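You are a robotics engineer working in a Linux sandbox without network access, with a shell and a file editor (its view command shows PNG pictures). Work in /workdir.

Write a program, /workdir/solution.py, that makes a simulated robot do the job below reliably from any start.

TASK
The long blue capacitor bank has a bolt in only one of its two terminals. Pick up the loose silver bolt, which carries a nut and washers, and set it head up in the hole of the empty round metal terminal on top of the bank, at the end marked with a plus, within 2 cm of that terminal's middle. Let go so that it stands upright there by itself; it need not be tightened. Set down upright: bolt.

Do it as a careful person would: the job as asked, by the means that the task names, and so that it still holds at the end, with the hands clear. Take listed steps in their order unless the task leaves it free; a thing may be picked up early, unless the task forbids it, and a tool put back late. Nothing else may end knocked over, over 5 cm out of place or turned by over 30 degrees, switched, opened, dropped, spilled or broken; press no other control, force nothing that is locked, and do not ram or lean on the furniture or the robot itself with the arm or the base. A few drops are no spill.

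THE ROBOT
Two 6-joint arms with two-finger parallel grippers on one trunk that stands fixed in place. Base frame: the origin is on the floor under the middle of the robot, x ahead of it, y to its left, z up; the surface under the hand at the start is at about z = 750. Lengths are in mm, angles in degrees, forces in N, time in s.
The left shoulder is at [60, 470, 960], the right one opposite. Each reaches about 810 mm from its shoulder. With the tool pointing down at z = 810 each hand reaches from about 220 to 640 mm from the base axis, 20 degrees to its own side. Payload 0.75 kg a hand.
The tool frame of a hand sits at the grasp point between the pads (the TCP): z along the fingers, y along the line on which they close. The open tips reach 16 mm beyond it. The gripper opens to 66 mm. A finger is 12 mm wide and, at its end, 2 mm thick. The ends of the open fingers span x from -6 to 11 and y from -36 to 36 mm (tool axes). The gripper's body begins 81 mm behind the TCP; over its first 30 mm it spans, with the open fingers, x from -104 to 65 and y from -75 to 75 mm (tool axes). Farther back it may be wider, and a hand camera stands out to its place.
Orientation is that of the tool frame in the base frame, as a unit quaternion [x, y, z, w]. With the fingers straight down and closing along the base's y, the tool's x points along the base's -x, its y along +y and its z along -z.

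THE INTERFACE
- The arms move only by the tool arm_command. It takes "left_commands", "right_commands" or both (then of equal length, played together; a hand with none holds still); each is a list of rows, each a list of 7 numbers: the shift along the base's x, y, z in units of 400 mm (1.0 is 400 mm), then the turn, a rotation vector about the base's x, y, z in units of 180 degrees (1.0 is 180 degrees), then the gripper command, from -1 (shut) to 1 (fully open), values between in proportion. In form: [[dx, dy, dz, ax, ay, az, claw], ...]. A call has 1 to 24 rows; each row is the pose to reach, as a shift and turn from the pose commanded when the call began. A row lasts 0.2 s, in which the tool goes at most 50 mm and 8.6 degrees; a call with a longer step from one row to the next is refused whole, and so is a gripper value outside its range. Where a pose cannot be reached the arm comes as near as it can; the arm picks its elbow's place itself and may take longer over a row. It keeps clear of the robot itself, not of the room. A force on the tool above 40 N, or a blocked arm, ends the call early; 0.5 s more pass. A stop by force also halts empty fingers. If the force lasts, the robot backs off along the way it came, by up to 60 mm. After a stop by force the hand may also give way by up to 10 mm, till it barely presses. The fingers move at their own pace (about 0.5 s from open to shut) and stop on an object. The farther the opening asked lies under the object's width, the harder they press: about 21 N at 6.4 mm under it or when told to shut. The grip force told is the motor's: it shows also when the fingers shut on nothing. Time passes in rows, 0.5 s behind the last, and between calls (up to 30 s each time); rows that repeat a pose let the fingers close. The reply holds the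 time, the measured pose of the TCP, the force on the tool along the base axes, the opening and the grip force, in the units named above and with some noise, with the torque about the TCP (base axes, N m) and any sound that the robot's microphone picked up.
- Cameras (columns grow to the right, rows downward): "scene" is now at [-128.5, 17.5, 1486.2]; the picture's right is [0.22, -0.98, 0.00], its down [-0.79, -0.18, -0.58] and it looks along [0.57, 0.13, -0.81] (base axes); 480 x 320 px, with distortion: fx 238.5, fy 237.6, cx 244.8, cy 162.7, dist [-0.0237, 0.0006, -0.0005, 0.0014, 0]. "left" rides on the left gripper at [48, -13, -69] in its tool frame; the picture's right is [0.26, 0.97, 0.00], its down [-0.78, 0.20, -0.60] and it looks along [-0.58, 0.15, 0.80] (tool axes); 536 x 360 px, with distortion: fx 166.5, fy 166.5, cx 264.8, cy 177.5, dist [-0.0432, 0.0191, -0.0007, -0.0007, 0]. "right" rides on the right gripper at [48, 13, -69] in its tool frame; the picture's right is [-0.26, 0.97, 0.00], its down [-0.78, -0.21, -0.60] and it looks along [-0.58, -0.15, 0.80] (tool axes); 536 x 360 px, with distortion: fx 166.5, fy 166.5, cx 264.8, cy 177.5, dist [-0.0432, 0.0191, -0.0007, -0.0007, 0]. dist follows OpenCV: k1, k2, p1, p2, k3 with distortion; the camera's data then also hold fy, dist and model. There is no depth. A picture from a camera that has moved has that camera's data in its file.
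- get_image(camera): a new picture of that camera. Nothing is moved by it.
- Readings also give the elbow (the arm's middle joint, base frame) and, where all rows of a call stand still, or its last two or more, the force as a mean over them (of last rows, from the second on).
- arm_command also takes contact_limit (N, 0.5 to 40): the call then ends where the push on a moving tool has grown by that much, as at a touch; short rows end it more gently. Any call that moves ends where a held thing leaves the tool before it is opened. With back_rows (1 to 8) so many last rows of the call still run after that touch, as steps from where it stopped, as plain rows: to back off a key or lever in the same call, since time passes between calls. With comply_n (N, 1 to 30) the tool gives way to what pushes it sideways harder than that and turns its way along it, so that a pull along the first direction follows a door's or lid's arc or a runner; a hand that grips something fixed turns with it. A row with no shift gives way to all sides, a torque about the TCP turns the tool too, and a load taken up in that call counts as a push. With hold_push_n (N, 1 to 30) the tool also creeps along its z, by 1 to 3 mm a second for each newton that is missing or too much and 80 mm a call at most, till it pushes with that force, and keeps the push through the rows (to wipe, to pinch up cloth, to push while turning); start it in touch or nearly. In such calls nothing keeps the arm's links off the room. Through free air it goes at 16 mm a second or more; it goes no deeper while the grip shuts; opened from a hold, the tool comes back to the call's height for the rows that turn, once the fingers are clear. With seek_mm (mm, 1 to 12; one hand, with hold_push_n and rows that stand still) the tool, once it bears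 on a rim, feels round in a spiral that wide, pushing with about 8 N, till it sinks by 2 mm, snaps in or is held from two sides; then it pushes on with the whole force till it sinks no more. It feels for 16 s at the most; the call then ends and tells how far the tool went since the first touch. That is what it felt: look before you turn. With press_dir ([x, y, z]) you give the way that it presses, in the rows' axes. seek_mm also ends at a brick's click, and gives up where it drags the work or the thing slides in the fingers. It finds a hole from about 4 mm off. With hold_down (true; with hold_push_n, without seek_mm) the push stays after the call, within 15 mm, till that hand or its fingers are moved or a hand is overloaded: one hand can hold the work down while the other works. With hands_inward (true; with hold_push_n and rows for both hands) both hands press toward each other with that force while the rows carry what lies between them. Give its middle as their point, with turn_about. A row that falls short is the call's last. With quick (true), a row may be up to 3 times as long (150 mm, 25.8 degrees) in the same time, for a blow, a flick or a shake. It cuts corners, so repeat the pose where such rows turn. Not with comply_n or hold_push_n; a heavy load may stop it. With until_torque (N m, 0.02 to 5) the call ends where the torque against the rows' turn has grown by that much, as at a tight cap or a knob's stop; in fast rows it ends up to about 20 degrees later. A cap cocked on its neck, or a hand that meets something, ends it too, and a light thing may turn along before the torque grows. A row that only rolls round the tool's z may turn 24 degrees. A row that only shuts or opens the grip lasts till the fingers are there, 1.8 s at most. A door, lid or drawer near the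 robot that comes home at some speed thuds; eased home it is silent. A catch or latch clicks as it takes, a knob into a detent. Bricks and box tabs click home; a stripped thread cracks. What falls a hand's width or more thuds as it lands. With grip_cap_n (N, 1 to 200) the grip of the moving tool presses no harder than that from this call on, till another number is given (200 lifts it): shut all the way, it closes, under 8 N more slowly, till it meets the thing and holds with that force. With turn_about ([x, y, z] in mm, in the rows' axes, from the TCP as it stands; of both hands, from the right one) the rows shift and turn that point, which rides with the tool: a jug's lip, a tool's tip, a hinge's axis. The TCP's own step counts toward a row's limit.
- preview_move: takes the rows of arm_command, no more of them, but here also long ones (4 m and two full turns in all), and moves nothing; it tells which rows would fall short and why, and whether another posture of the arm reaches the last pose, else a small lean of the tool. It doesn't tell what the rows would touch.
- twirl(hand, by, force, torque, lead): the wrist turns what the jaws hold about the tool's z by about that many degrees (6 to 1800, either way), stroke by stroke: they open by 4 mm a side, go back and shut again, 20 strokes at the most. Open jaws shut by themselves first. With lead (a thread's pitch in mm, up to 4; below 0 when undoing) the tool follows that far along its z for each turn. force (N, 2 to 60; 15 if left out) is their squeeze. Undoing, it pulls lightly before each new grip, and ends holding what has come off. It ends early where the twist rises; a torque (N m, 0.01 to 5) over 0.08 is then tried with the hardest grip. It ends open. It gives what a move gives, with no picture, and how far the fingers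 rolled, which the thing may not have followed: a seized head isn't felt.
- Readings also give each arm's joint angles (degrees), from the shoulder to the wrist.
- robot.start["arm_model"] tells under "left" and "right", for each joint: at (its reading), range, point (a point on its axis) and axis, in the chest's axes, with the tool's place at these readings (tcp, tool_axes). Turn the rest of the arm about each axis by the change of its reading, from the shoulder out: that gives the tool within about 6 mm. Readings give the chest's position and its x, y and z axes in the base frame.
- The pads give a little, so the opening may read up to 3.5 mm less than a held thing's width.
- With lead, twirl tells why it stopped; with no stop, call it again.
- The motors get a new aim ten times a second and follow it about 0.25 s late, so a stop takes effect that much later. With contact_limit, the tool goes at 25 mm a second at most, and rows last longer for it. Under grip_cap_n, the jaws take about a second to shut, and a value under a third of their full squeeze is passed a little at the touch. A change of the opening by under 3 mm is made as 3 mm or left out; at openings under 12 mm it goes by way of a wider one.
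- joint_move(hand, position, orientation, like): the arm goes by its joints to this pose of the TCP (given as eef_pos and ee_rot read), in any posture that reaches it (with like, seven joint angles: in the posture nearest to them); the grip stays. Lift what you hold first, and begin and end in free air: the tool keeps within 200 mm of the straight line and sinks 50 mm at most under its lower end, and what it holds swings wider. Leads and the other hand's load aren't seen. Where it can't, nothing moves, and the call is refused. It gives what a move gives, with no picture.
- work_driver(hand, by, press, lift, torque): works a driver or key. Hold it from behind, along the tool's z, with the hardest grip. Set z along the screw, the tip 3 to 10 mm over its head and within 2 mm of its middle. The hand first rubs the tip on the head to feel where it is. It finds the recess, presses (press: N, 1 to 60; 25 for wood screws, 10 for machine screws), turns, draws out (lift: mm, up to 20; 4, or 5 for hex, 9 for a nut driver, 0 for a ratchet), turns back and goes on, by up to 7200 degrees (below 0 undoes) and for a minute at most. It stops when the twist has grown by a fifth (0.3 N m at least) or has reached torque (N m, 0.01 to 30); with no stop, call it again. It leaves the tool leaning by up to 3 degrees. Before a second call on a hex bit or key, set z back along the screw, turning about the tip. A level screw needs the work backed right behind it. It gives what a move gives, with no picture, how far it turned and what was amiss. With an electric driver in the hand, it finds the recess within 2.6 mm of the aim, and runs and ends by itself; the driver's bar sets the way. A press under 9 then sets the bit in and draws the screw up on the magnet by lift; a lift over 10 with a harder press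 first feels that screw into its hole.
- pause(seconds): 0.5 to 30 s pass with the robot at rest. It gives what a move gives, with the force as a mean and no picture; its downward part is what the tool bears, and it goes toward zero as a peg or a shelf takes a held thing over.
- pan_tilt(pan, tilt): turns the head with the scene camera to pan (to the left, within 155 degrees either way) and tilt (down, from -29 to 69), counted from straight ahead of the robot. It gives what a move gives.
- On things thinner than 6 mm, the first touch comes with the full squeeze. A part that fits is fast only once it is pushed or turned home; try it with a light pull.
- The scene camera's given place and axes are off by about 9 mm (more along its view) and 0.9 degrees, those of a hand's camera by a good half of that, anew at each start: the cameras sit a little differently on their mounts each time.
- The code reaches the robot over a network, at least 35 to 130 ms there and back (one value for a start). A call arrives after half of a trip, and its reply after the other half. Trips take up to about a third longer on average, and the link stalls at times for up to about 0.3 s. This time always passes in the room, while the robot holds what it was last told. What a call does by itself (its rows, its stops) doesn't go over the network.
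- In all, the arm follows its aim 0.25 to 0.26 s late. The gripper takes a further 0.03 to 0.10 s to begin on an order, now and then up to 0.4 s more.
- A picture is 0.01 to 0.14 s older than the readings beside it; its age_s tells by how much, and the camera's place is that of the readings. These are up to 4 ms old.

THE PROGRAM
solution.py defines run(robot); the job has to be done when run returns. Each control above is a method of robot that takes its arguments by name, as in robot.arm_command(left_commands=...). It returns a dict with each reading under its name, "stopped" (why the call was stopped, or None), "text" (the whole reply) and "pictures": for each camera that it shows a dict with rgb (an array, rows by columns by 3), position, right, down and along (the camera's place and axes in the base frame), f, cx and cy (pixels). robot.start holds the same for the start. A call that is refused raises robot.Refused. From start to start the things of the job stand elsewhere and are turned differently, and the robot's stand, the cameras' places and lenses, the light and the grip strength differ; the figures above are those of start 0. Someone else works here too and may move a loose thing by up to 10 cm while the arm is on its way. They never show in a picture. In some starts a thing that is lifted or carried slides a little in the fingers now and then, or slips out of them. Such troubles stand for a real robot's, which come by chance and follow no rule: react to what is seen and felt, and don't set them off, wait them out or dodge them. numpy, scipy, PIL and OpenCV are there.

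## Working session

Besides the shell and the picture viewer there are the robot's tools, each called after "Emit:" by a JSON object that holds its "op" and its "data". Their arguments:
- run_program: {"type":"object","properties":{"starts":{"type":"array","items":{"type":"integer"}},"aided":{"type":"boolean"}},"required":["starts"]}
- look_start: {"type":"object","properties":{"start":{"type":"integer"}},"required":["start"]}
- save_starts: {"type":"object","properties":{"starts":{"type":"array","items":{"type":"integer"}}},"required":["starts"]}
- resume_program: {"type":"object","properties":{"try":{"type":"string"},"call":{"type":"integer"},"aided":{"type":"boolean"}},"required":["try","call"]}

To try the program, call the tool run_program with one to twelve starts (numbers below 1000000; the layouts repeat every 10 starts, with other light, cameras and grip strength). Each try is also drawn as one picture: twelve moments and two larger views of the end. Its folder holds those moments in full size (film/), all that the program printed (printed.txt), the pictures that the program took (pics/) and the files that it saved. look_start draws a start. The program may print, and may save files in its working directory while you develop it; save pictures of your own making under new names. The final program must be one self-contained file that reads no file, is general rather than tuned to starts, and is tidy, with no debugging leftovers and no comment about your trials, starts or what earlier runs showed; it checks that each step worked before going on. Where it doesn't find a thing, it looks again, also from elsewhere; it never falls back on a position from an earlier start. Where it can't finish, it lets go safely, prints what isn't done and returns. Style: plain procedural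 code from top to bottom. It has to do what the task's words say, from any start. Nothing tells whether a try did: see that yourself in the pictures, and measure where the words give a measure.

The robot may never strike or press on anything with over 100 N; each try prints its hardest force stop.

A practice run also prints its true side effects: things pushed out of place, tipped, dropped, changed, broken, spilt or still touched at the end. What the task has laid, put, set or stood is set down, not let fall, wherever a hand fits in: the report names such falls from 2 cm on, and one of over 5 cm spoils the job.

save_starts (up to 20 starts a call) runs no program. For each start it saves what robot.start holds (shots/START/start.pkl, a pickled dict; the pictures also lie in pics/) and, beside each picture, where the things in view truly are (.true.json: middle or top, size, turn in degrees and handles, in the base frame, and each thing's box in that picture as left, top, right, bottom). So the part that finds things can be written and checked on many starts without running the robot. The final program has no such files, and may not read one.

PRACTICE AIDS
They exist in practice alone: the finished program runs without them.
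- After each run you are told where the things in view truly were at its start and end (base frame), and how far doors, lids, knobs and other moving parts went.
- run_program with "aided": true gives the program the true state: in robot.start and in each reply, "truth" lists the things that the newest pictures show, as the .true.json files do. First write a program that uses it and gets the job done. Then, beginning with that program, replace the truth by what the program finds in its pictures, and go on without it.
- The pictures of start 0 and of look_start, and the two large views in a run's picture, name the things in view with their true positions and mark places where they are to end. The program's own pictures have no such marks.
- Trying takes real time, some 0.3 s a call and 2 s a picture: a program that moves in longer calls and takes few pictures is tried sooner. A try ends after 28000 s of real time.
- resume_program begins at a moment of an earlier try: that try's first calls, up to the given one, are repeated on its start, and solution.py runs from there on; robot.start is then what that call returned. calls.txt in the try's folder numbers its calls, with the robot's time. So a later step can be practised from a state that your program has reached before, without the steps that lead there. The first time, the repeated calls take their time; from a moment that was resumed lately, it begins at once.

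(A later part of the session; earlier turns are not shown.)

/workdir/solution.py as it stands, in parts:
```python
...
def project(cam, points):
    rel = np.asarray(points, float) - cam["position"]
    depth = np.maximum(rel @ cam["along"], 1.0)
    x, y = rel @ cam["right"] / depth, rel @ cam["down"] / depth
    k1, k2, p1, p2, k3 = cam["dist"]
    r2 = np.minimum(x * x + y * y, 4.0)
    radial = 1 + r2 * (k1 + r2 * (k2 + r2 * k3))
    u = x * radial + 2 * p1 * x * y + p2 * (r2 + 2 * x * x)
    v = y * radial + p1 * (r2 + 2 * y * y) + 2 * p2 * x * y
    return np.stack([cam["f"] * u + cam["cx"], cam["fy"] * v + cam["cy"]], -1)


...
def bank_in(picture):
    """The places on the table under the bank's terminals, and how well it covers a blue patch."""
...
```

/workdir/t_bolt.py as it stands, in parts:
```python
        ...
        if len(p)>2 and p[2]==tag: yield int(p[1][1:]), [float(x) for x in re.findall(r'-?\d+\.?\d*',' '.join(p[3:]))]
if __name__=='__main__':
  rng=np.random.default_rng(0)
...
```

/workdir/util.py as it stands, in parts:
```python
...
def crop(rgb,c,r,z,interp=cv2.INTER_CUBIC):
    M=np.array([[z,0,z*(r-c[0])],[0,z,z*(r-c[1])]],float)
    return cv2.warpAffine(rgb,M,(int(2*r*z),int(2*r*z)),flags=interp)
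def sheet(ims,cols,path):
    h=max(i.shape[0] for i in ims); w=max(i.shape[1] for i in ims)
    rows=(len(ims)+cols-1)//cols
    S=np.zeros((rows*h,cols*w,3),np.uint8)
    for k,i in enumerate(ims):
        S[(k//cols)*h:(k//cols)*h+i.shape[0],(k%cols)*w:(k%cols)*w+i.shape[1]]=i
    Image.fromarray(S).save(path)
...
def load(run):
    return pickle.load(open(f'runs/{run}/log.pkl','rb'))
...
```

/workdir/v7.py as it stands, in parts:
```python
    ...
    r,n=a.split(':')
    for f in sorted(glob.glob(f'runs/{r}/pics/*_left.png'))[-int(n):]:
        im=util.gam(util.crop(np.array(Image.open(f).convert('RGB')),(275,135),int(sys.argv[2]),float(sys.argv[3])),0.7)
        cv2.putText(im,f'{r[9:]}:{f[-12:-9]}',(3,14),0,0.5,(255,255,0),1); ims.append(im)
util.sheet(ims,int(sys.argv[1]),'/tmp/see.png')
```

View /workdir/runs/061_start3170/film.png

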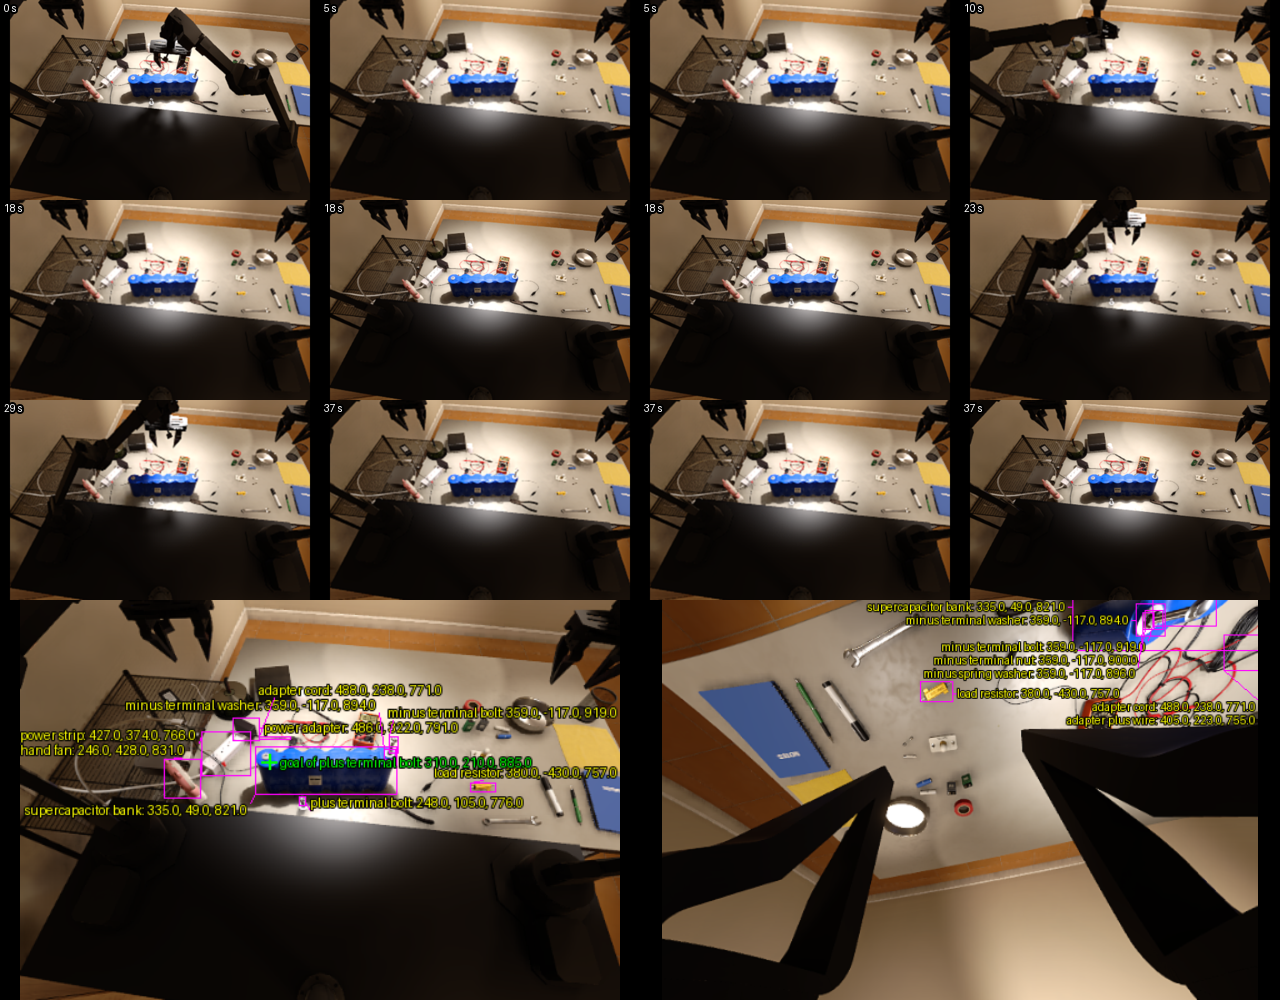

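```bash
cd /workdir && cat > t61.py <<'E'
import json,sys,glob,numpy as np,cv2,util
from PIL import Image
import solution as S
np.set_printoptions(precision=1,suppress=True,linewidth=200)
def pic(f):
    j=json.load(open(f[:-4]+'.json'))
    j={k:(np.array(v) if isinstance(v,list) else v) for k,v in j.items()}
    j['rgb']=np.array(Image.open(f).convert('RGB')); return j
if __name__=='__main__':
    r=sys.argv[1]
    ims=[]
    for f in sorted(glob.glob(f'runs/{r}/pics/*_scene.png'))[1:]:
        p=pic(f); ends,cover=S.bank_in(p); print(f,ends,cover)
        im=p['rgb'].copy()
        red, green, blue = np.moveaxis(cv2.GaussianBlur(p["rgb"].astype(np.float32), (0, 0), 0.8), 2, 0)
        mask = (((blue - red) / (blue + red + 15) > 0.3) & (blue > green))
        im2=im.copy(); im2[mask]=(255,0,255)
        for e in ends:
            for z in (0,143):
                u=S.project(p,e+z*S.UP); cv2.circle(im,tuple(int(x) for x in u),2,(0,255,0),-1)
        ims+=[im,im2]
    for f in sorted(glob.glob(f'runs/{r}/pics/*_left.png'))[1:int(sys.argv[2])]:
        p=pic(f); print(f,p['position']); im=cv2.resize(p['rgb'],(480,320)); cv2.putText(im,f[-12:-9],(3,14),0,0.5,(255,255,0),1); ims.append(im)
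    util.sheet(ims,3,'/tmp/see.png')
E
python t61.py 061_start3170 8
```

```text
runs/061_start3170/pics/013_scene.png [[  539.3 -1008.3   750. ]
 [  330.8  -770.9   750. ]] 0.7365409578465534
runs/061_start3170/pics/007_left.png [ 340.4  135.9 1094.3]
runs/061_start3170/pics/009_left.png [ 340.4  136.1 1094. ]
runs/061_start3170/pics/016_left.png [ 304.    41.4 1162.9]
runs/061_start3170/pics/020_left.png [ 304.    40.8 1162.1]
runs/061_start3170/pics/023_left.png [ 304.    35.5 1151.7]
runs/061_start3170/pics/026_left.png [ 303.3   34.9 1152.2]
runs/061_start3170/pics/030_left.png [ 301.8   35.  1155.1]
```

View /tmp/see.png

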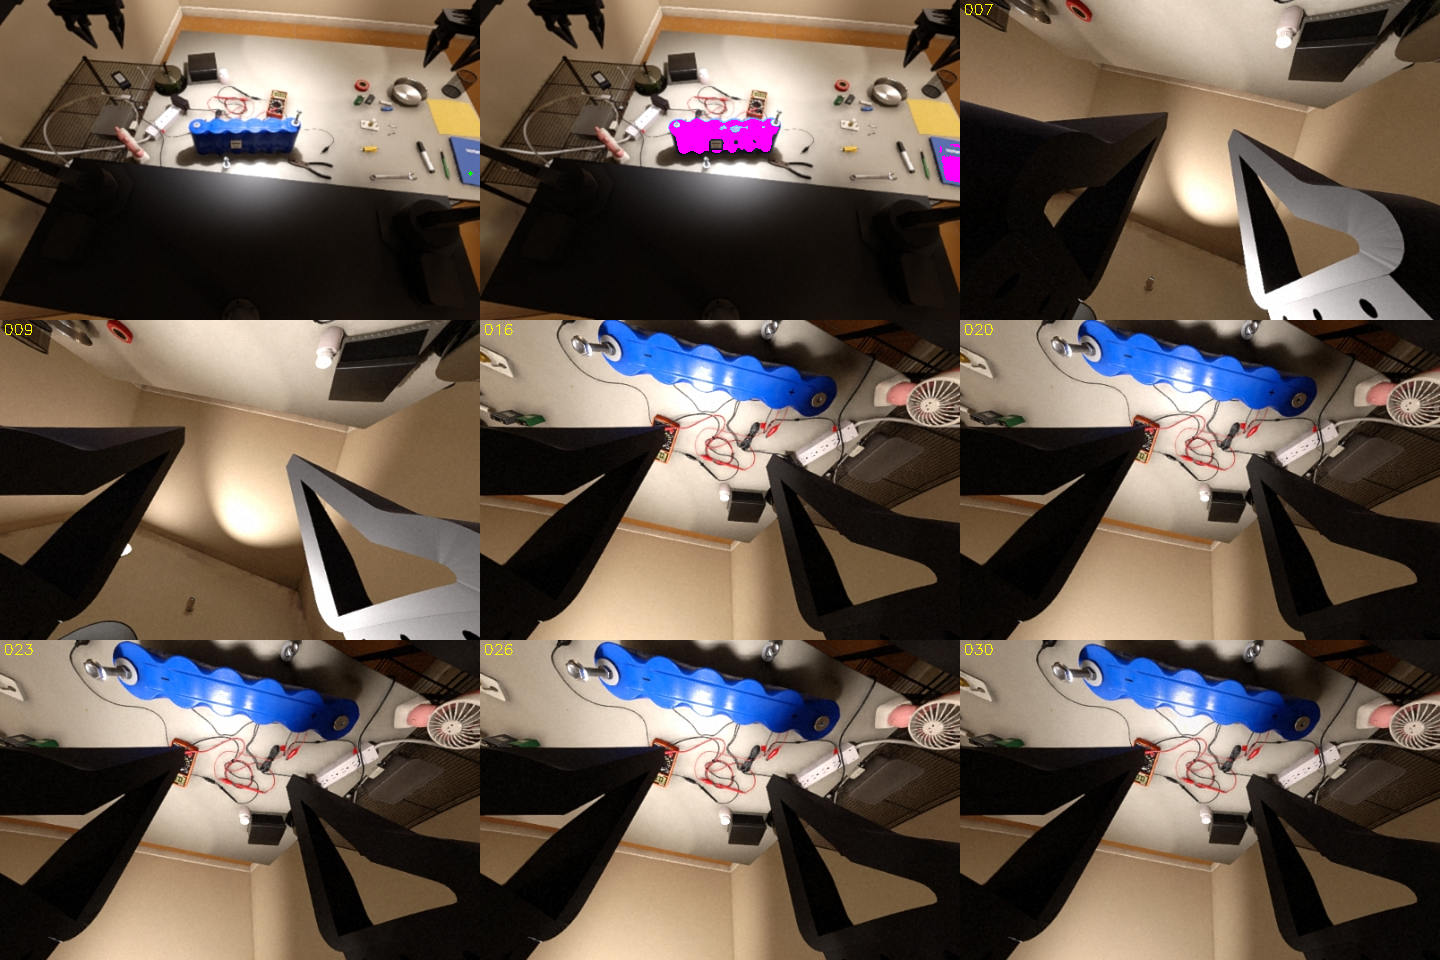

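```bash
cd /workdir && python t61.py 061_start8827 12
```

```text
runs/061_start8827/pics/013_scene.png [[ 371.3 -118.5  750. ]
 [ 326.2  194.3  750. ]] 0.7544668981506011
runs/061_start8827/pics/006_left.png [ 341.8  140.7 1094.9]
runs/061_start8827/pics/009_left.png [ 341.6  140.7 1094.7]
runs/061_start8827/pics/015_left.png [ 254.9  182.6 1083.6]
runs/061_start8827/pics/018_left.png [ 211.3   16.9 1061.9]
runs/061_start8827/pics/021_left.png [ 207.4 -105.6  979.8]
runs/061_start8827/pics/027_left.png [155.8 280.7 989.3]
runs/061_start8827/pics/030_left.png [ 151.2   73.7 1071.4]
runs/061_start8827/pics/034_left.png [ 192.5 -112.7  966. ]
runs/061_start8827/pics/039_left.png [226.9 -69.  964.9]
runs/061_start8827/pics/043_left.png [ 172.3  -20.  1057.2]
runs/061_start8827/pics/046_left.png [ 193.8 -106.9  990.8]
```

View /tmp/see.png

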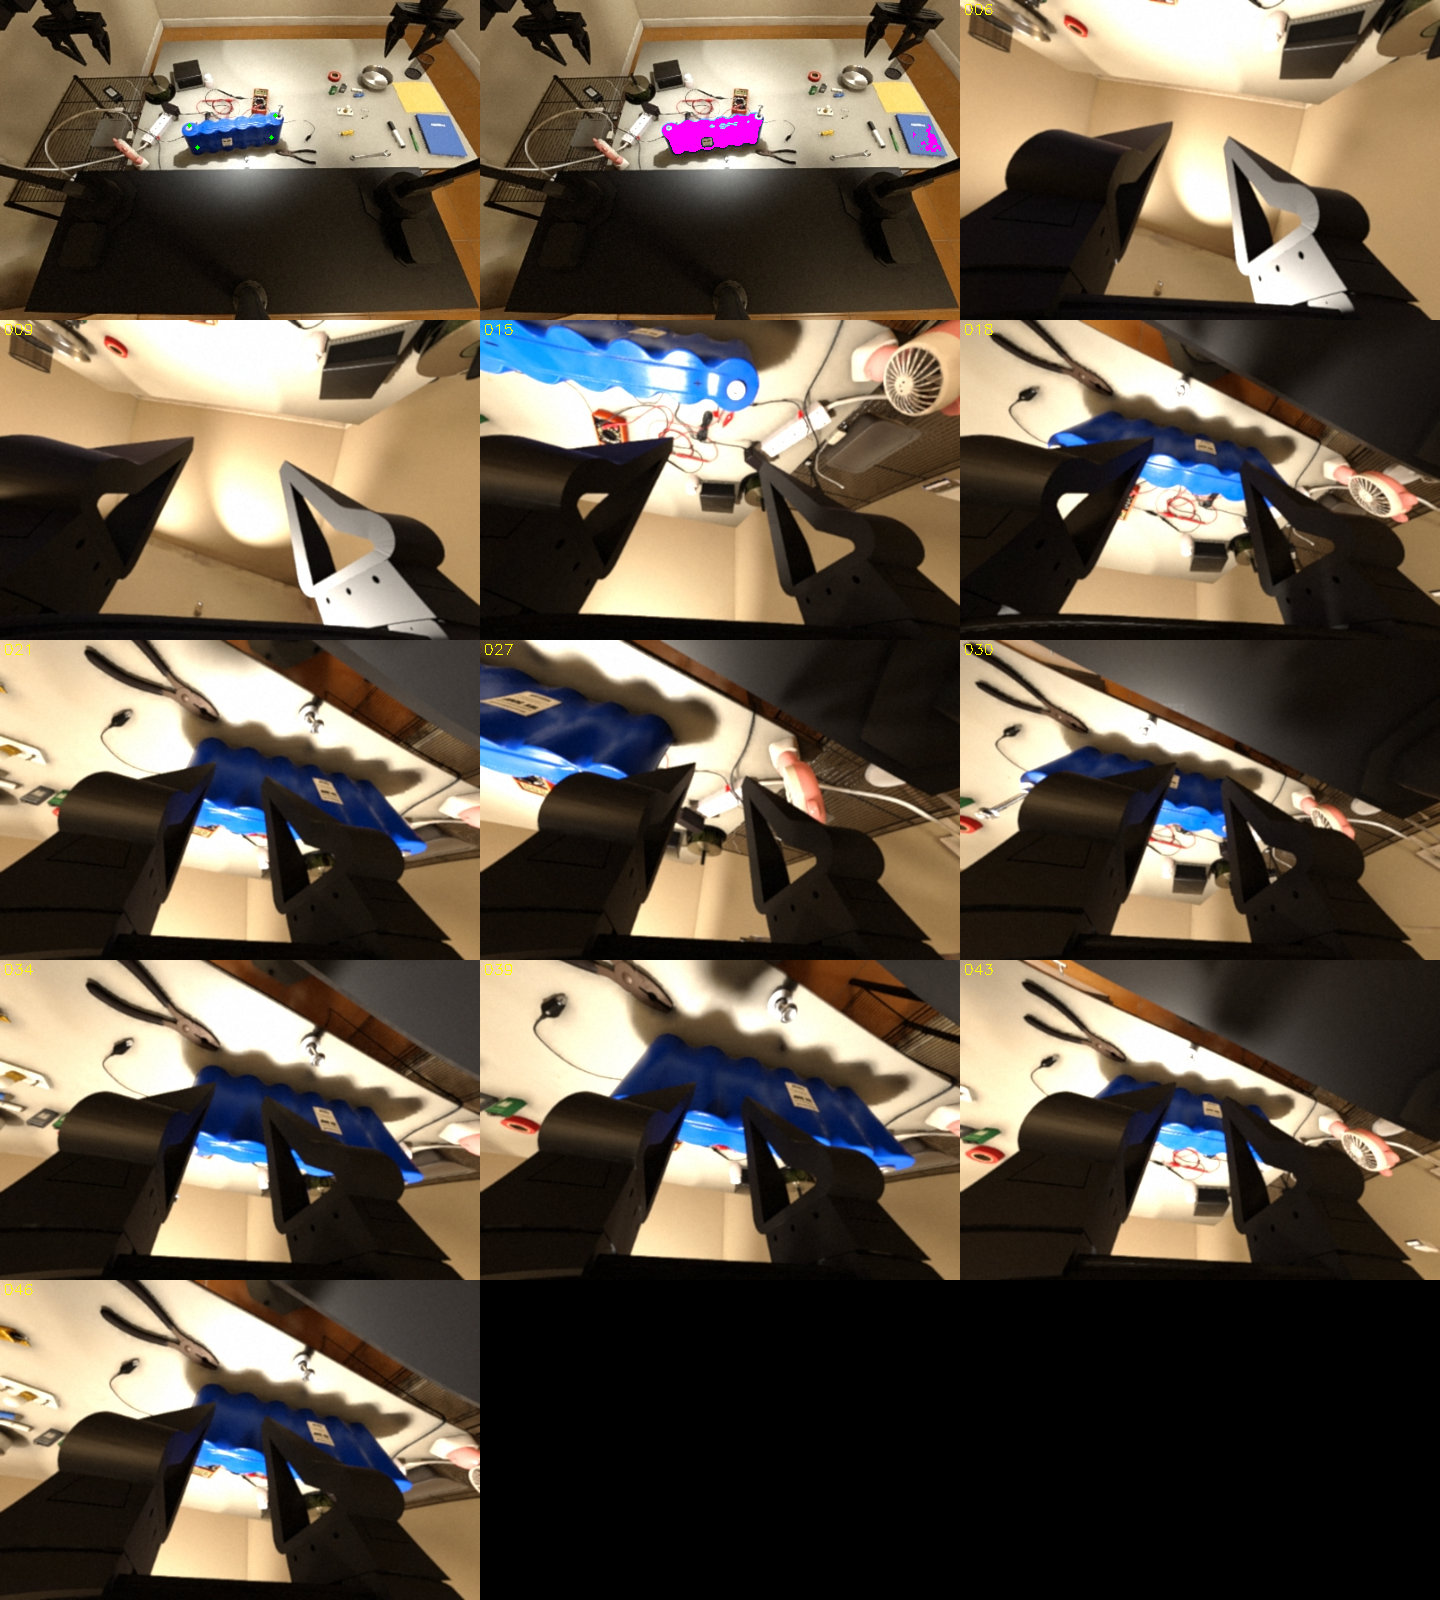

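```bash
cd /workdir && cat > t62.py <<'E'
from t61 import *
r=sys.argv[1]; B=np.array(eval(sys.argv[2]),float)
ims=[]
for f in sorted(glob.glob(f'runs/{r}/pics/*_left.png'))[4:]:
    p=pic(f); u=S.project(p,B+[0,0,25])
    if not(0<u[0]<536 and 0<u[1]<360): continue
    im=util.crop(p['rgb'],u,40,3.5); cv2.putText(im,f[-12:-9],(3,14),0,0.5,(255,0,0),1); ims.append(im)
    print(f[-12:-9],p['position'],{k:v for k,v in p.items() if k in('age_s',)})
util.sheet(ims,5,'/tmp/see.png')
E
python t62.py 061_start8827 '(236,2,750)'; cat shim.py; cat sm.py; ls runs | wc -l; ls runs/*/log.pkl | wc -l
```

```text
018 [ 211.3   16.9 1061.9] {'age_s': 0.036}
021 [ 207.4 -105.6  979.8] {'age_s': 0.026}
030 [ 151.2   73.7 1071.4] {'age_s': 0.018}
034 [ 192.5 -112.7  966. ] {'age_s': 0.035}
039 [226.9 -69.  964.9] {'age_s': 0.043}
043 [ 172.3  -20.  1057.2] {'age_s': 0.037}
046 [ 193.8 -106.9  990.8] {'age_s': 0.036}
051 [226.2 -73.1 962.5] {'age_s': 0.02}
055 [ 191.9  147.9 1068.3] {'age_s': 0.028}
058 [226.2 -63.1 964.5] {'age_s': 0.032}
063 [161.7  70.2 960.6] {'age_s': 0.015}
067 [ 233.9   54.9 1073.5] {'age_s': 0.022}
079 [ 191.8   16.3 1067.5] {'age_s': 0.04}
083 [ 202.6 -105.7  984.8] {'age_s': 0.02}
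088 [ 198.2 -107.7  982.5] {'age_s': 0.033}


# ---- development recorder
import pickle as _pk, traceback as _tb, time as _time
_LOG, _LINES, _LAST = [], [], {}
def _fmt(x):
    if isinstance(x, dict): return "{" + " ".join(f"{k}={_fmt(v)}" for k, v in x.items()) + "}"
    if isinstance(x, (list, tuple, np.ndarray)): return "[" + " ".join(_fmt(v) for v in x) + "]"
    if isinstance(x, (float, np.floating)): return f"{x:.3f}" if abs(x) < 1 else f"{x:.1f}"
    return str(x)
def note(*things):
    _LINES.append(f"#{_LAST.get('n',0)} v{len(_LOG)-1} " + " ".join(_fmt(t) for t in things))
_look = look
def look(arm):
    v = _look(arm)
    _LOG.append(({k: x for k, x in v.items() if k != "channel"}, tool_pose(arm)[0], tool_pose(arm)[1].as_quat(), _LAST.get("truth"), _LAST.get("n")))
    return v
class _Rec:
    def __init__(s, robot): s._r = robot; s.start = robot.start; s.Refused = robot.Refused
    def __getattr__(s, name):
        f = getattr(s._r, name)
        def call(**kw):
            r = f(**kw); _LAST["n"] = _LAST.get("n", 0) + 1
            if r.get("stopped"): note("STOPPED", r["stopped"])
            for l in r.get("text", "").split("\n"):
                if l and not l.startswith(("left", "right", "clock", "chest", "head", "taken")): note("TEXT", l[:200])
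            if "truth" in r and name == "get_image":
                T = {t["name"]: t for t in r["truth"] if t["name"].startswith("plus")}
                _LAST["truth"] = T
                b = T.get("plus terminal bolt"); w = T.get("plus terminal washer") or T.get("plus terminal nut")
                k = [t for t in r["truth"] if t["name"] == "supercapacitor bank"]
                note("   truth", b and (b["centre"], b["yaw"], b["foot_top_z"][0]), w and w["axis"][:2], k and k[0]["centre"])
            return r
        return call
_run = run
def run(robot):
    try: _run(_Rec(robot))
    except Exception: _LINES.append(_tb.format_exc()); print("CRASH", _tb.format_exc()[-300:])
    finally:
        open("notes.txt", "w").write("\n".join(_LINES) + "\n"); _pk.dump(_LOG, open("log.pkl", "wb"))
def checkpoint(arm, **things):
    n = _LAST.get("n", 0)
    note("CHECKPOINT", n)
    _pk.dump(({k: v for k, v in arm.items() if k != "robot"}, things), open(f"state{n}.pkl", "wb"))
def restore(robot, blob):
    import base64
    arm, things = _pk.loads(base64.b64decode(blob))
    arm["robot"] = robot
    return arm, things
def true_bolt():
    T = _LAST["truth"]; w = T.get("plus terminal washer") or T.get("plus terminal nut") or T.get("plus spring washer"); b = T.get("plus terminal bolt")
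    return b and b["centre"], w and w["axis"][:2]
import sys,re,glob,os
for run in sorted(glob.glob(f'runs/{sys.argv[1]}_start*'),key=lambda r:int(r.split('start')[1])):
    L=[l.split(' ',2) for l in open(run+'/notes.txt') if l.startswith('#')]
    L=[l[2].strip() for l in L]
    num=lambda s:[float(x) for x in re.findall(r'-?\d+\.?\d*',s)]
    g=lambda t:[num(l) for l in L if l.startswith(t)]
    op=[x[-1] for x in g('held')]; ops=[op[i] for i in range(len(op)) if i==0 or abs(op[i]-op[i-1])>0.15]
    bad=[l[:70] for l in L if l.startswith(('STOP','TEXT'))]
    T=[x for x in g('truth') if len(x)>=8]
    print(run.split('start')[1],'mnt',[x[-1] for x in g('mount')],'surv',len(g('candidate')),'bolt',len(g('bolt')),'minw %.2f'%min([x[3] for x in g('bolt')]+[9]),
      'tri %.1f'%max([x[-1] for x in g('triang')]+[0]),'grip',[x[2:] for x in g('GRIP')],'open',ops,'minh %.2f'%min([x[5] for x in g('held')]+[9]),'hov',len(g('HOVER')),'res',[x[:2] for x in g('RESULT')],bad or '',open(run+'/printed.txt').read().strip()[:12])
158
126
```

View /tmp/see.png

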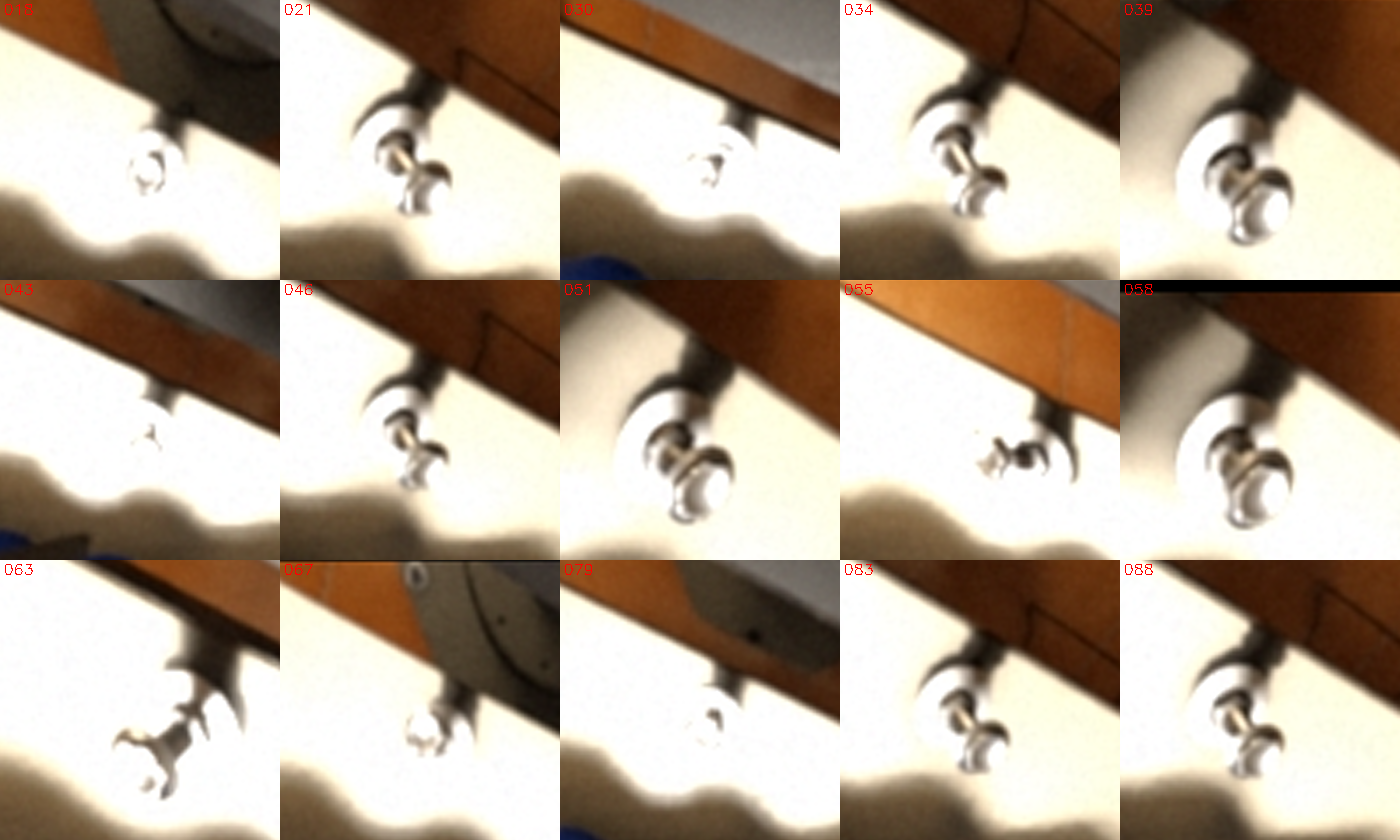

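```bash
cd /workdir && ls shots | tr '\n' ' '; cat > t63.py <<'E'
from t61 import *
for r in sys.argv[1:]:
    print(r)
    for f in sorted(glob.glob(f'runs/{r}/pics/*_left.png')):
        p=pic(f); a=p['rgb']/255.; g=a.mean(2); lin=(a**2.2).mean(2)
        print(' ',f[-12:-9],p['position'],'mean %.3f lin %.3f med %.3f p90 %.2f sat %.3f'%(g.mean(),lin.mean(),np.median(g),np.percentile(g,90),(a.min(2)>0.97).mean()))
E
python t63.py 061_start8827 060_start207
```

```text
0 1 10 11 12 13 14 15 16 17 18 19 2 3 4 5 6 7 8 9 061_start8827
  000 [ 260.1  352.2 1227.6] mean 0.378 lin 0.240 med 0.288 p90 0.91 sat 0.052
  006 [ 341.8  140.7 1094.9] mean 0.490 lin 0.337 med 0.552 p90 0.96 sat 0.071
  009 [ 341.6  140.7 1094.7] mean 0.496 lin 0.344 med 0.550 p90 0.96 sat 0.075
  015 [ 254.9  182.6 1083.6] mean 0.433 lin 0.304 med 0.383 p90 0.95 sat 0.045
  018 [ 211.3   16.9 1061.9] mean 0.332 lin 0.211 med 0.161 p90 0.88 sat 0.014
  021 [ 207.4 -105.6  979.8] mean 0.409 lin 0.285 med 0.247 p90 0.95 sat 0.047
  027 [155.8 280.7 989.3] mean 0.288 lin 0.168 med 0.145 p90 0.82 sat 0.030
  030 [ 151.2   73.7 1071.4] mean 0.295 lin 0.172 med 0.137 p90 0.85 sat 0.015
  034 [ 192.5 -112.7  966. ] mean 0.397 lin 0.275 med 0.237 p90 0.94 sat 0.044
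  039 [226.9 -69.  964.9] mean 0.380 lin 0.255 med 0.218 p90 0.92 sat 0.009
  043 [ 172.3  -20.  1057.2] mean 0.346 lin 0.222 med 0.162 p90 0.91 sat 0.037
  046 [ 193.8 -106.9  990.8] mean 0.395 lin 0.269 med 0.234 p90 0.93 sat 0.041
  051 [226.2 -73.1 962.5] mean 0.390 lin 0.267 med 0.225 p90 0.93 sat 0.020
  055 [ 191.9  147.9 1068.3] mean 0.341 lin 0.219 med 0.195 p90 0.97 sat 0.076
  058 [226.2 -63.1 964.5] mean 0.407 lin 0.288 med 0.239 p90 0.96 sat 0.049
  063 [161.7  70.2 960.6] mean 0.318 lin 0.205 med 0.149 p90 0.93 sat 0.056
  067 [ 233.9   54.9 1073.5] mean 0.358 lin 0.234 med 0.200 p90 0.91 sat 0.025
  071 [157.7 221.8 979.1] mean 0.264 lin 0.148 med 0.125 p90 0.76 sat 0.019
  076 [135.6 252.2 972.6] mean 0.279 lin 0.161 med 0.129 p90 0.82 sat 0.035
  079 [ 191.8   16.3 1067.5] mean 0.344 lin 0.220 med 0.162 p90 0.90 sat 0.025
  083 [ 202.6 -105.7  984.8] mean 0.394 lin 0.267 med 0.234 p90 0.92 sat 0.034
  088 [ 198.2 -107.7  982.5] mean 0.403 lin 0.280 med 0.242 p90 0.95 sat 0.044
060_start207
  000 [ 251.6  281.6 1218.2] mean 0.280 lin 0.141 med 0.190 p90 0.69 sat 0.001
  006 [ 346.   137.4 1091.2] mean 0.308 lin 0.136 med 0.307 p90 0.64 sat 0.000
  009 [ 345.8  137.5 1091.2] mean 0.344 lin 0.160 med 0.325 p90 0.69 sat 0.003
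  015 [ 249.7  226.  1087.3] mean 0.341 lin 0.188 med 0.310 p90 0.73 sat 0.003
  018 [ 205.6   24.2 1060.7] mean 0.227 lin 0.099 med 0.089 p90 0.59 sat 0.000
  021 [175.2  60.3 969.9] mean 0.214 lin 0.109 med 0.065 p90 0.67 sat 0.001
  024 [174.3  36.3 915.1] mean 0.203 lin 0.103 med 0.052 p90 0.65 sat 0.001
  026 [176.8  10.1 909.6] mean 0.238 lin 0.138 med 0.061 p90 0.74 sat 0.004
  028 [176.2 -17.  928.8] mean 0.241 lin 0.132 med 0.075 p90 0.70 sat 0.002
  031 [179.  -16.2 907. ] mean 0.227 lin 0.124 med 0.056 p90 0.69 sat 0.002
  033 [176.3 -17.4 884.3] mean 0.207 lin 0.111 med 0.043 p90 0.68 sat 0.002
  038 [177.1 -15.4 849.1] mean 0.165 lin 0.077 med 0.024 p90 0.60 sat 0.000
  043 [ 254.7  116.5 1070.9] mean 0.271 lin 0.128 med 0.225 p90 0.64 sat 0.000
  045 [ 246.8  132.9 1032. ] mean 0.260 lin 0.124 med 0.186 p90 0.62 sat 0.002
  047 [ 248.2  160.5 1032.3] mean 0.279 lin 0.140 med 0.214 p90 0.66 sat 0.003
  050 [ 249.9  191.1 1059.3] mean 0.296 lin 0.151 med 0.243 p90 0.69 sat 0.006
  052 [ 249.4  191.9 1038.6] mean 0.274 lin 0.132 med 0.226 p90 0.65 sat 0.003
  054 [ 250.2  190.6 1016.1] mean 0.273 lin 0.132 med 0.221 p90 0.65 sat 0.003
  057 [251.3 189.9 997.8] mean 0.288 lin 0.150 med 0.218 p90 0.69 sat 0.003
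  060 [ 251.7  188.2 1023.6] mean 0.268 lin 0.131 med 0.180 p90 0.65 sat 0.000
```

```bash
cd /workdir && cat src/b_find.py | grep -n "note(" ; cat src/c_job.py | grep -n "note("; cat t_survey.py; cat t_bolt.py; cat common.py
```

```text
45:        note("BANK", ends, cover)
113:    note("terminal", middle, borne[:48].mean(), borne[48:].mean())
126:    note("bolt", washer - WASHER_HEIGHT * UP, borne.mean(), head - washer, support, scores.max())
141:    note("candidate", places[peaks], scores[peaks])
179:    note("triangulate", fit.x[:3], fit.x[3:6], np.abs(fit.fun).max())
229:    note("held", grip["flange"] + level.inv().apply(values[:3]), "up", tool_pose(arm)[1].apply(axis)[:2], borne.mean(), scores.max(), "open", view["opening"])
49:    note("LANDED", tool_point(arm, GRIP_POINT) - foot - FLANGE_HEIGHT * UP)
64:    note("GRIP", arm["reading"]["left_opening"], arm["reading"]["left_gripper_force"], expected["flange"])
120:        note("HOVER", miss, slant)
136:    note("DOWN", tool_point(arm, grip["foot"]) - foot, arm["reading"]["left_force"])
184:            note("RESULT", None if standing is None else standing - terminal)
import solution as S, off, numpy as np, re, sys
from t_bolt import parse
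from solution import *
TRUE={0:(248,105),1:(302,-20),2:(302,42),3:(304,30),4:(237,-12),5:(340,-26),6:(237,-31),7:(236,2),8:(302,-24),9:(250,110)}
BANK={0:(335,49),4:(335,49),6:(335,49),7:(335,49),1:(385,49),2:(385,49),8:(385,49),3:(385,99),5:(435,49),9:(335,99)}
def survey(view, middle,k):
    span = np.arange(-150, 150.1, 1.5)
    places = middle + lattice(span, span, [0.0])[:, :, 0]
    washer = match_scores(view, arc(WASHER_RADIUS, WASHER_HEIGHT, 24, 0), places, 0.8)
    head = match_scores(view, np.vstack([arc(HEX_RADIUS + 0.35, CROWN_HEIGHT, 12, 1), arc(FLANGE_RADIUS, FLANGE_HEIGHT, 12, 0)]), places, 0.8)
    scores = washer + maximum_filter(head, 5)
    scores*= (places[...,:2]-BANK[k])@[0.99,0.139]<-40
    peaks = scores == maximum_filter(scores, 15)
    o=np.argsort(-scores[peaks])[:6]
    out=[]
    for p,s in zip(places[peaks][o], scores[peaks][o]):
        bolt_near(view,p,2)
        y=[float(t) for t in re.findall(r'-?\d+\.?\d*',S._LINES[-1].split('bolt')[1])]
        out.append((round(np.hypot(*(p[:2]-TRUE[k]))),round(s,2),y[3],y[7],y[8]))
    return out
for run in sys.argv[1:]:
    V=off.views(run); k=int(run.split('start')[1])%10
    for i in sorted({i for i,x in parse(run,'candidate')}):
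        v=V[i]; o=survey(v,np.r_[v['pos'][:2],750],k)
        print(run[4:],i,' | '.join('d%d s%.2f w%.2f h%.2f %.2f'%t for t in o[:1]+sorted(o[1:],key=lambda t:-t[2]-t[3])[:2]))
import solution as S, off, numpy as np, re, sys, glob, time
def parse(run,tag):
    for l in open(f'runs/{run}/notes.txt'):
        p=l.split()
        if len(p)>2 and p[2]==tag: yield int(p[1][1:]), [float(x) for x in re.findall(r'-?\d+\.?\d*',' '.join(p[3:]))]
if __name__=='__main__':
  rng=np.random.default_rng(0)
  for run in sys.argv[1:]:
    V=off.views(run); print(run)
    for i,x in parse(run,'bolt'):
        v=V[i]; foot=S.on_level(v,np.array(x[:3])+[0,0,9.3],759.3 if x[2]<820 else 902.3)-[0,0,9.3]
        S.bolt_near(v,foot+np.r_[rng.uniform(-6,6,2),0],12)
        y=[float(t) for t in re.findall(r'-?\d+\.?\d*',S._LINES[-1].split('bolt')[1])]
        d=np.linalg.norm(S.project(v,np.array(x[:3])+[0,0,9.3])-S.project(v,np.array(y[:3])+[0,0,9.3]))
        dh=np.linalg.norm(S.project(v,np.array(x[:3])+[0,0,9.3]+x[4:7])-S.project(v,np.array(y[:3])+[0,0,9.3]+y[4:7]))
        print(f' {i}: w {x[3]:.2f}>{y[3]:.2f} d{d:.1f} h {x[7]:.2f}>{y[7]:.2f} d{dh:.1f} s{y[8]:.2f}',end=' |')
    print()


def approach(robot):
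    truth = {t["name"]: t for t in robot.start["truth"]}
    bank = np.array(truth["supercapacitor bank"]["centre"])
    right = take_arm(robot, "right")
    if tool_pose(right)[0][1] > -350:
        move(right, np.array([330.0, -420.0, 1060.0]), attitude(0, 0))
    arm = take_arm(robot, "left")
    command(arm, max(1130 - tool_pose(arm)[0][2], 0) * UP, rest=0)
    calibrate_camera(arm)
    turn = attitude(8, GRASP_LEAN)
    move(arm, np.array([bank[0] - 100, bank[1], 980]), turn)
    view = look(arm)
    foot = np.array(_LAST["truth"]["plus terminal bolt"]["centre"]) - 26 * UP
    foot = disc_near(view, WASHER, foot + WASHER_HEIGHT * UP, 36, (-8, 0, 8))[0] - WASHER_HEIGHT * UP
    foot = view["position"] + (foot - view["position"]) * (TABLE_Z - view["position"][2]) / (foot[2] - view["position"][2])
    return (arm, bank) + descend(arm, foot, turn)


def descend(arm, foot, turn):
    set_opening(arm, 36.0)
    sightings = []
    for gap, side, radius in ((115, 0, 22), (70, 30, 12), (65, -30, 10), (75, 0, 8), (55, 0, 6), (35, 0, 6)):
        move(arm, foot + (H + gap) * UP + [0, side, 0], turn)
        seen = sight_bolt(arm, look(arm), foot, radius, (-8, 0, 8))
        if seen:
            sightings.append(seen)
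            foot = triangulate(arm, sightings, foot)
            yaw = head_yaw(arm, sightings)
            if yaw is not None and gap > 45:
                pass
            note("at", tool_point(arm, PAD) - foot, yaw)
    return foot, turn, sightings
```

Emit:
{"op": "save_starts", "data": {"starts": [3170,8827,1000,1001,1002,1003,1004,1005,1006,1007,1008,1009,1010,1011,1012,1013,1014,1015,1016,1017]}}

```text
shots/3170: start.pkl, pics/000_scene.true.json, pics/000_right.true.json, pics/000_left.true.json
shots/8827: start.pkl, pics/000_scene.true.json, pics/000_right.true.json, pics/000_left.true.json
shots/1000: start.pkl, pics/000_scene.true.json, pics/000_right.true.json, pics/000_left.true.json
shots/1001: start.pkl, pics/000_scene.true.json, pics/000_right.true.json, pics/000_left.true.json
shots/1002: start.pkl, pics/000_scene.true.json, pics/000_right.true.json, pics/000_left.true.json
shots/1003: start.pkl, pics/000_scene.true.json, pics/000_right.true.json, pics/000_left.true.json
shots/1004: start.pkl, pics/000_scene.true.json, pics/000_right.true.json, pics/000_left.true.json
shots/1005: start.pkl, pics/000_scene.true.json, pics/000_right.true.json, pics/000_left.true.json
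shots/1006: start.pkl, pics/000_scene.true.json, pics/000_right.true.json, pics/000_left.true.json
shots/1007: start.pkl, pics/000_scene.true.json, pics/000_right.true.json, pics/000_left.true.json
shots/1008: start.pkl, pics/000_scene.true.json, pics/000_right.true.json, pics/000_left.true.json
shots/1009: start.pkl, pics/000_scene.true.json, pics/000_right.true.json, pics/000_left.true.json
shots/1010: start.pkl, pics/000_scene.true.json, pics/000_right.true.json, pics/000_left.true.json
shots/1011: start.pkl, pics/000_scene.true.json, pics/000_right.true.json, pics/000_left.true.json
shots/1012: start.pkl, pics/000_scene.true.json, pics/000_right.true.json, pics/000_left.true.json
shots/1013: start.pkl, pics/000_scene.true.json, pics/000_right.true.json, pics/000_left.true.json
shots/1014: start.pkl, pics/000_scene.true.json, pics/000_right.true.json, pics/000_left.true.json
shots/1015: start.pkl, pics/000_scene.true.json, pics/000_right.true.json, pics/000_left.true.json
shots/1016: start.pkl, pics/000_scene.true.json, pics/000_right.true.json, pics/000_left.true.json
shots/1017: start.pkl, pics/000_scene.true.json, pics/000_right.true.json, pics/000_left.true.json
```

Emit:
{"op": "save_starts", "data": {"starts": [1020,1021,1022,1023,1024,1025,1026,1027,1028,1029,1030,1031,1032,1033,1034,1035,1036,1037,1038,1039]}}

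```text
shots/1020: start.pkl, pics/000_scene.true.json, pics/000_right.true.json, pics/000_left.true.json
shots/1021: start.pkl, pics/000_scene.true.json, pics/000_right.true.json, pics/000_left.true.json
shots/1022: start.pkl, pics/000_scene.true.json, pics/000_right.true.json, pics/000_left.true.json
shots/1023: start.pkl, pics/000_scene.true.json, pics/000_right.true.json, pics/000_left.true.json
shots/1024: start.pkl, pics/000_scene.true.json, pics/000_right.true.json, pics/000_left.true.json
shots/1025: start.pkl, pics/000_scene.true.json, pics/000_right.true.json, pics/000_left.true.json
shots/1026: start.pkl, pics/000_scene.true.json, pics/000_right.true.json, pics/000_left.true.json
shots/1027: start.pkl, pics/000_scene.true.json, pics/000_right.true.json, pics/000_left.true.json
shots/1028: start.pkl, pics/000_scene.true.json, pics/000_right.true.json, pics/000_left.true.json
shots/1029: start.pkl, pics/000_scene.true.json, pics/000_right.true.json, pics/000_left.true.json
shots/1030: start.pkl, pics/000_scene.true.json, pics/000_right.true.json, pics/000_left.true.json
shots/1031: start.pkl, pics/000_scene.true.json, pics/000_right.true.json, pics/000_left.true.json
shots/1032: start.pkl, pics/000_scene.true.json, pics/000_right.true.json, pics/000_left.true.json
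shots/1033: start.pkl, pics/000_scene.true.json, pics/000_right.true.json, pics/000_left.true.json
shots/1034: start.pkl, pics/000_scene.true.json, pics/000_right.true.json, pics/000_left.true.json
shots/1035: start.pkl, pics/000_scene.true.json, pics/000_right.true.json, pics/000_left.true.json
shots/1036: start.pkl, pics/000_scene.true.json, pics/000_right.true.json, pics/000_left.true.json
shots/1037: start.pkl, pics/000_scene.true.json, pics/000_right.true.json, pics/000_left.true.json
shots/1038: start.pkl, pics/000_scene.true.json, pics/000_right.true.json, pics/000_left.true.json
shots/1039: start.pkl, pics/000_scene.true.json, pics/000_right.true.json, pics/000_left.true.json
```

Emit:
{"op": "save_starts", "data": {"starts": [1040,1041,1042,1043,1044,1045,1046,1047,1048,1049,1050,1051,1052,1053,1054,1055,1056,1057,1058,1059]}}

```text
shots/1040: start.pkl, pics/000_scene.true.json, pics/000_right.true.json, pics/000_left.true.json
shots/1041: start.pkl, pics/000_scene.true.json, pics/000_right.true.json, pics/000_left.true.json
shots/1042: start.pkl, pics/000_scene.true.json, pics/000_right.true.json, pics/000_left.true.json
shots/1043: start.pkl, pics/000_scene.true.json, pics/000_right.true.json, pics/000_left.true.json
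shots/1044: start.pkl, pics/000_scene.true.json, pics/000_right.true.json, pics/000_left.true.json
shots/1045: start.pkl, pics/000_scene.true.json, pics/000_right.true.json, pics/000_left.true.json
shots/1046: start.pkl, pics/000_scene.true.json, pics/000_right.true.json, pics/000_left.true.json
shots/1047: start.pkl, pics/000_scene.true.json, pics/000_right.true.json, pics/000_left.true.json
shots/1048: start.pkl, pics/000_scene.true.json, pics/000_right.true.json, pics/000_left.true.json
shots/1049: start.pkl, pics/000_scene.true.json, pics/000_right.true.json, pics/000_left.true.json
shots/1050: start.pkl, pics/000_scene.true.json, pics/000_right.true.json, pics/000_left.true.json
shots/1051: start.pkl, pics/000_scene.true.json, pics/000_right.true.json, pics/000_left.true.json
shots/1052: start.pkl, pics/000_scene.true.json, pics/000_right.true.json, pics/000_left.true.json
shots/1053: start.pkl, pics/000_scene.true.json, pics/000_right.true.json, pics/000_left.true.json
shots/1054: start.pkl, pics/000_scene.true.json, pics/000_right.true.json, pics/000_left.true.json
shots/1055: start.pkl, pics/000_scene.true.json, pics/000_right.true.json, pics/000_left.true.json
shots/1056: start.pkl, pics/000_scene.true.json, pics/000_right.true.json, pics/000_left.true.json
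shots/1057: start.pkl, pics/000_scene.true.json, pics/000_right.true.json, pics/000_left.true.json
shots/1058: start.pkl, pics/000_scene.true.json, pics/000_right.true.json, pics/000_left.true.json
shots/1059: start.pkl, pics/000_scene.true.json, pics/000_right.true.json, pics/000_left.true.json
```

Emit:
{"op": "save_starts", "data": {"starts": [1060,1061,1062,1063,1064,1065,1066,1067,1068,1069,1070,1071,1072,1073,1074,1075,1076,1077,1078,1079]}}

```text
shots/1060: start.pkl, pics/000_scene.true.json, pics/000_right.true.json, pics/000_left.true.json
shots/1061: start.pkl, pics/000_scene.true.json, pics/000_right.true.json, pics/000_left.true.json
shots/1062: start.pkl, pics/000_scene.true.json, pics/000_right.true.json, pics/000_left.true.json
shots/1063: start.pkl, pics/000_scene.true.json, pics/000_right.true.json, pics/000_left.true.json
shots/1064: start.pkl, pics/000_scene.true.json, pics/000_right.true.json, pics/000_left.true.json
shots/1065: start.pkl, pics/000_scene.true.json, pics/000_right.true.json, pics/000_left.true.json
shots/1066: start.pkl, pics/000_scene.true.json, pics/000_right.true.json, pics/000_left.true.json
shots/1067: start.pkl, pics/000_scene.true.json, pics/000_right.true.json, pics/000_left.true.json
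shots/1068: start.pkl, pics/000_scene.true.json, pics/000_right.true.json, pics/000_left.true.json
shots/1069: start.pkl, pics/000_scene.true.json, pics/000_right.true.json, pics/000_left.true.json
shots/1070: start.pkl, pics/000_scene.true.json, pics/000_right.true.json, pics/000_left.true.json
shots/1071: start.pkl, pics/000_scene.true.json, pics/000_right.true.json, pics/000_left.true.json
shots/1072: start.pkl, pics/000_scene.true.json, pics/000_right.true.json, pics/000_left.true.json
shots/1073: start.pkl, pics/000_scene.true.json, pics/000_right.true.json, pics/000_left.true.json
shots/1074: start.pkl, pics/000_scene.true.json, pics/000_right.true.json, pics/000_left.true.json
shots/1075: start.pkl, pics/000_scene.true.json, pics/000_right.true.json, pics/000_left.true.json
shots/1076: start.pkl, pics/000_scene.true.json, pics/000_right.true.json, pics/000_left.true.json
shots/1077: start.pkl, pics/000_scene.true.json, pics/000_right.true.json, pics/000_left.true.json
shots/1078: start.pkl, pics/000_scene.true.json, pics/000_right.true.json, pics/000_left.true.json
shots/1079: start.pkl, pics/000_scene.true.json, pics/000_right.true.json, pics/000_left.true.json
```

Emit:
{"op": "save_starts", "data": {"starts": [1080,1081,1082,1083,1084,1085,1086,1087,1088,1089,1090,1091,1092,1093,1094,1095,1096,1097,1098,1099]}}

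```text
shots/1080: start.pkl, pics/000_scene.true.json, pics/000_right.true.json, pics/000_left.true.json
shots/1081: start.pkl, pics/000_scene.true.json, pics/000_right.true.json, pics/000_left.true.json
shots/1082: start.pkl, pics/000_scene.true.json, pics/000_right.true.json, pics/000_left.true.json
shots/1083: start.pkl, pics/000_scene.true.json, pics/000_right.true.json, pics/000_left.true.json
shots/1084: start.pkl, pics/000_scene.true.json, pics/000_right.true.json, pics/000_left.true.json
shots/1085: start.pkl, pics/000_scene.true.json, pics/000_right.true.json, pics/000_left.true.json
shots/1086: start.pkl, pics/000_scene.true.json, pics/000_right.true.json, pics/000_left.true.json
shots/1087: start.pkl, pics/000_scene.true.json, pics/000_right.true.json, pics/000_left.true.json
shots/1088: start.pkl, pics/000_scene.true.json, pics/000_right.true.json, pics/000_left.true.json
shots/1089: start.pkl, pics/000_scene.true.json, pics/000_right.true.json, pics/000_left.true.json
shots/1090: start.pkl, pics/000_scene.true.json, pics/000_right.true.json, pics/000_left.true.json
shots/1091: start.pkl, pics/000_scene.true.json, pics/000_right.true.json, pics/000_left.true.json
shots/1092: start.pkl, pics/000_scene.true.json, pics/000_right.true.json, pics/000_left.true.json
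shots/1093: start.pkl, pics/000_scene.true.json, pics/000_right.true.json, pics/000_left.true.json
shots/1094: start.pkl, pics/000_scene.true.json, pics/000_right.true.json, pics/000_left.true.json
shots/1095: start.pkl, pics/000_scene.true.json, pics/000_right.true.json, pics/000_left.true.json
shots/1096: start.pkl, pics/000_scene.true.json, pics/000_right.true.json, pics/000_left.true.json
shots/1097: start.pkl, pics/000_scene.true.json, pics/000_right.true.json, pics/000_left.true.json
shots/1098: start.pkl, pics/000_scene.true.json, pics/000_right.true.json, pics/000_left.true.json
shots/1099: start.pkl, pics/000_scene.true.json, pics/000_right.true.json, pics/000_left.true.json
```

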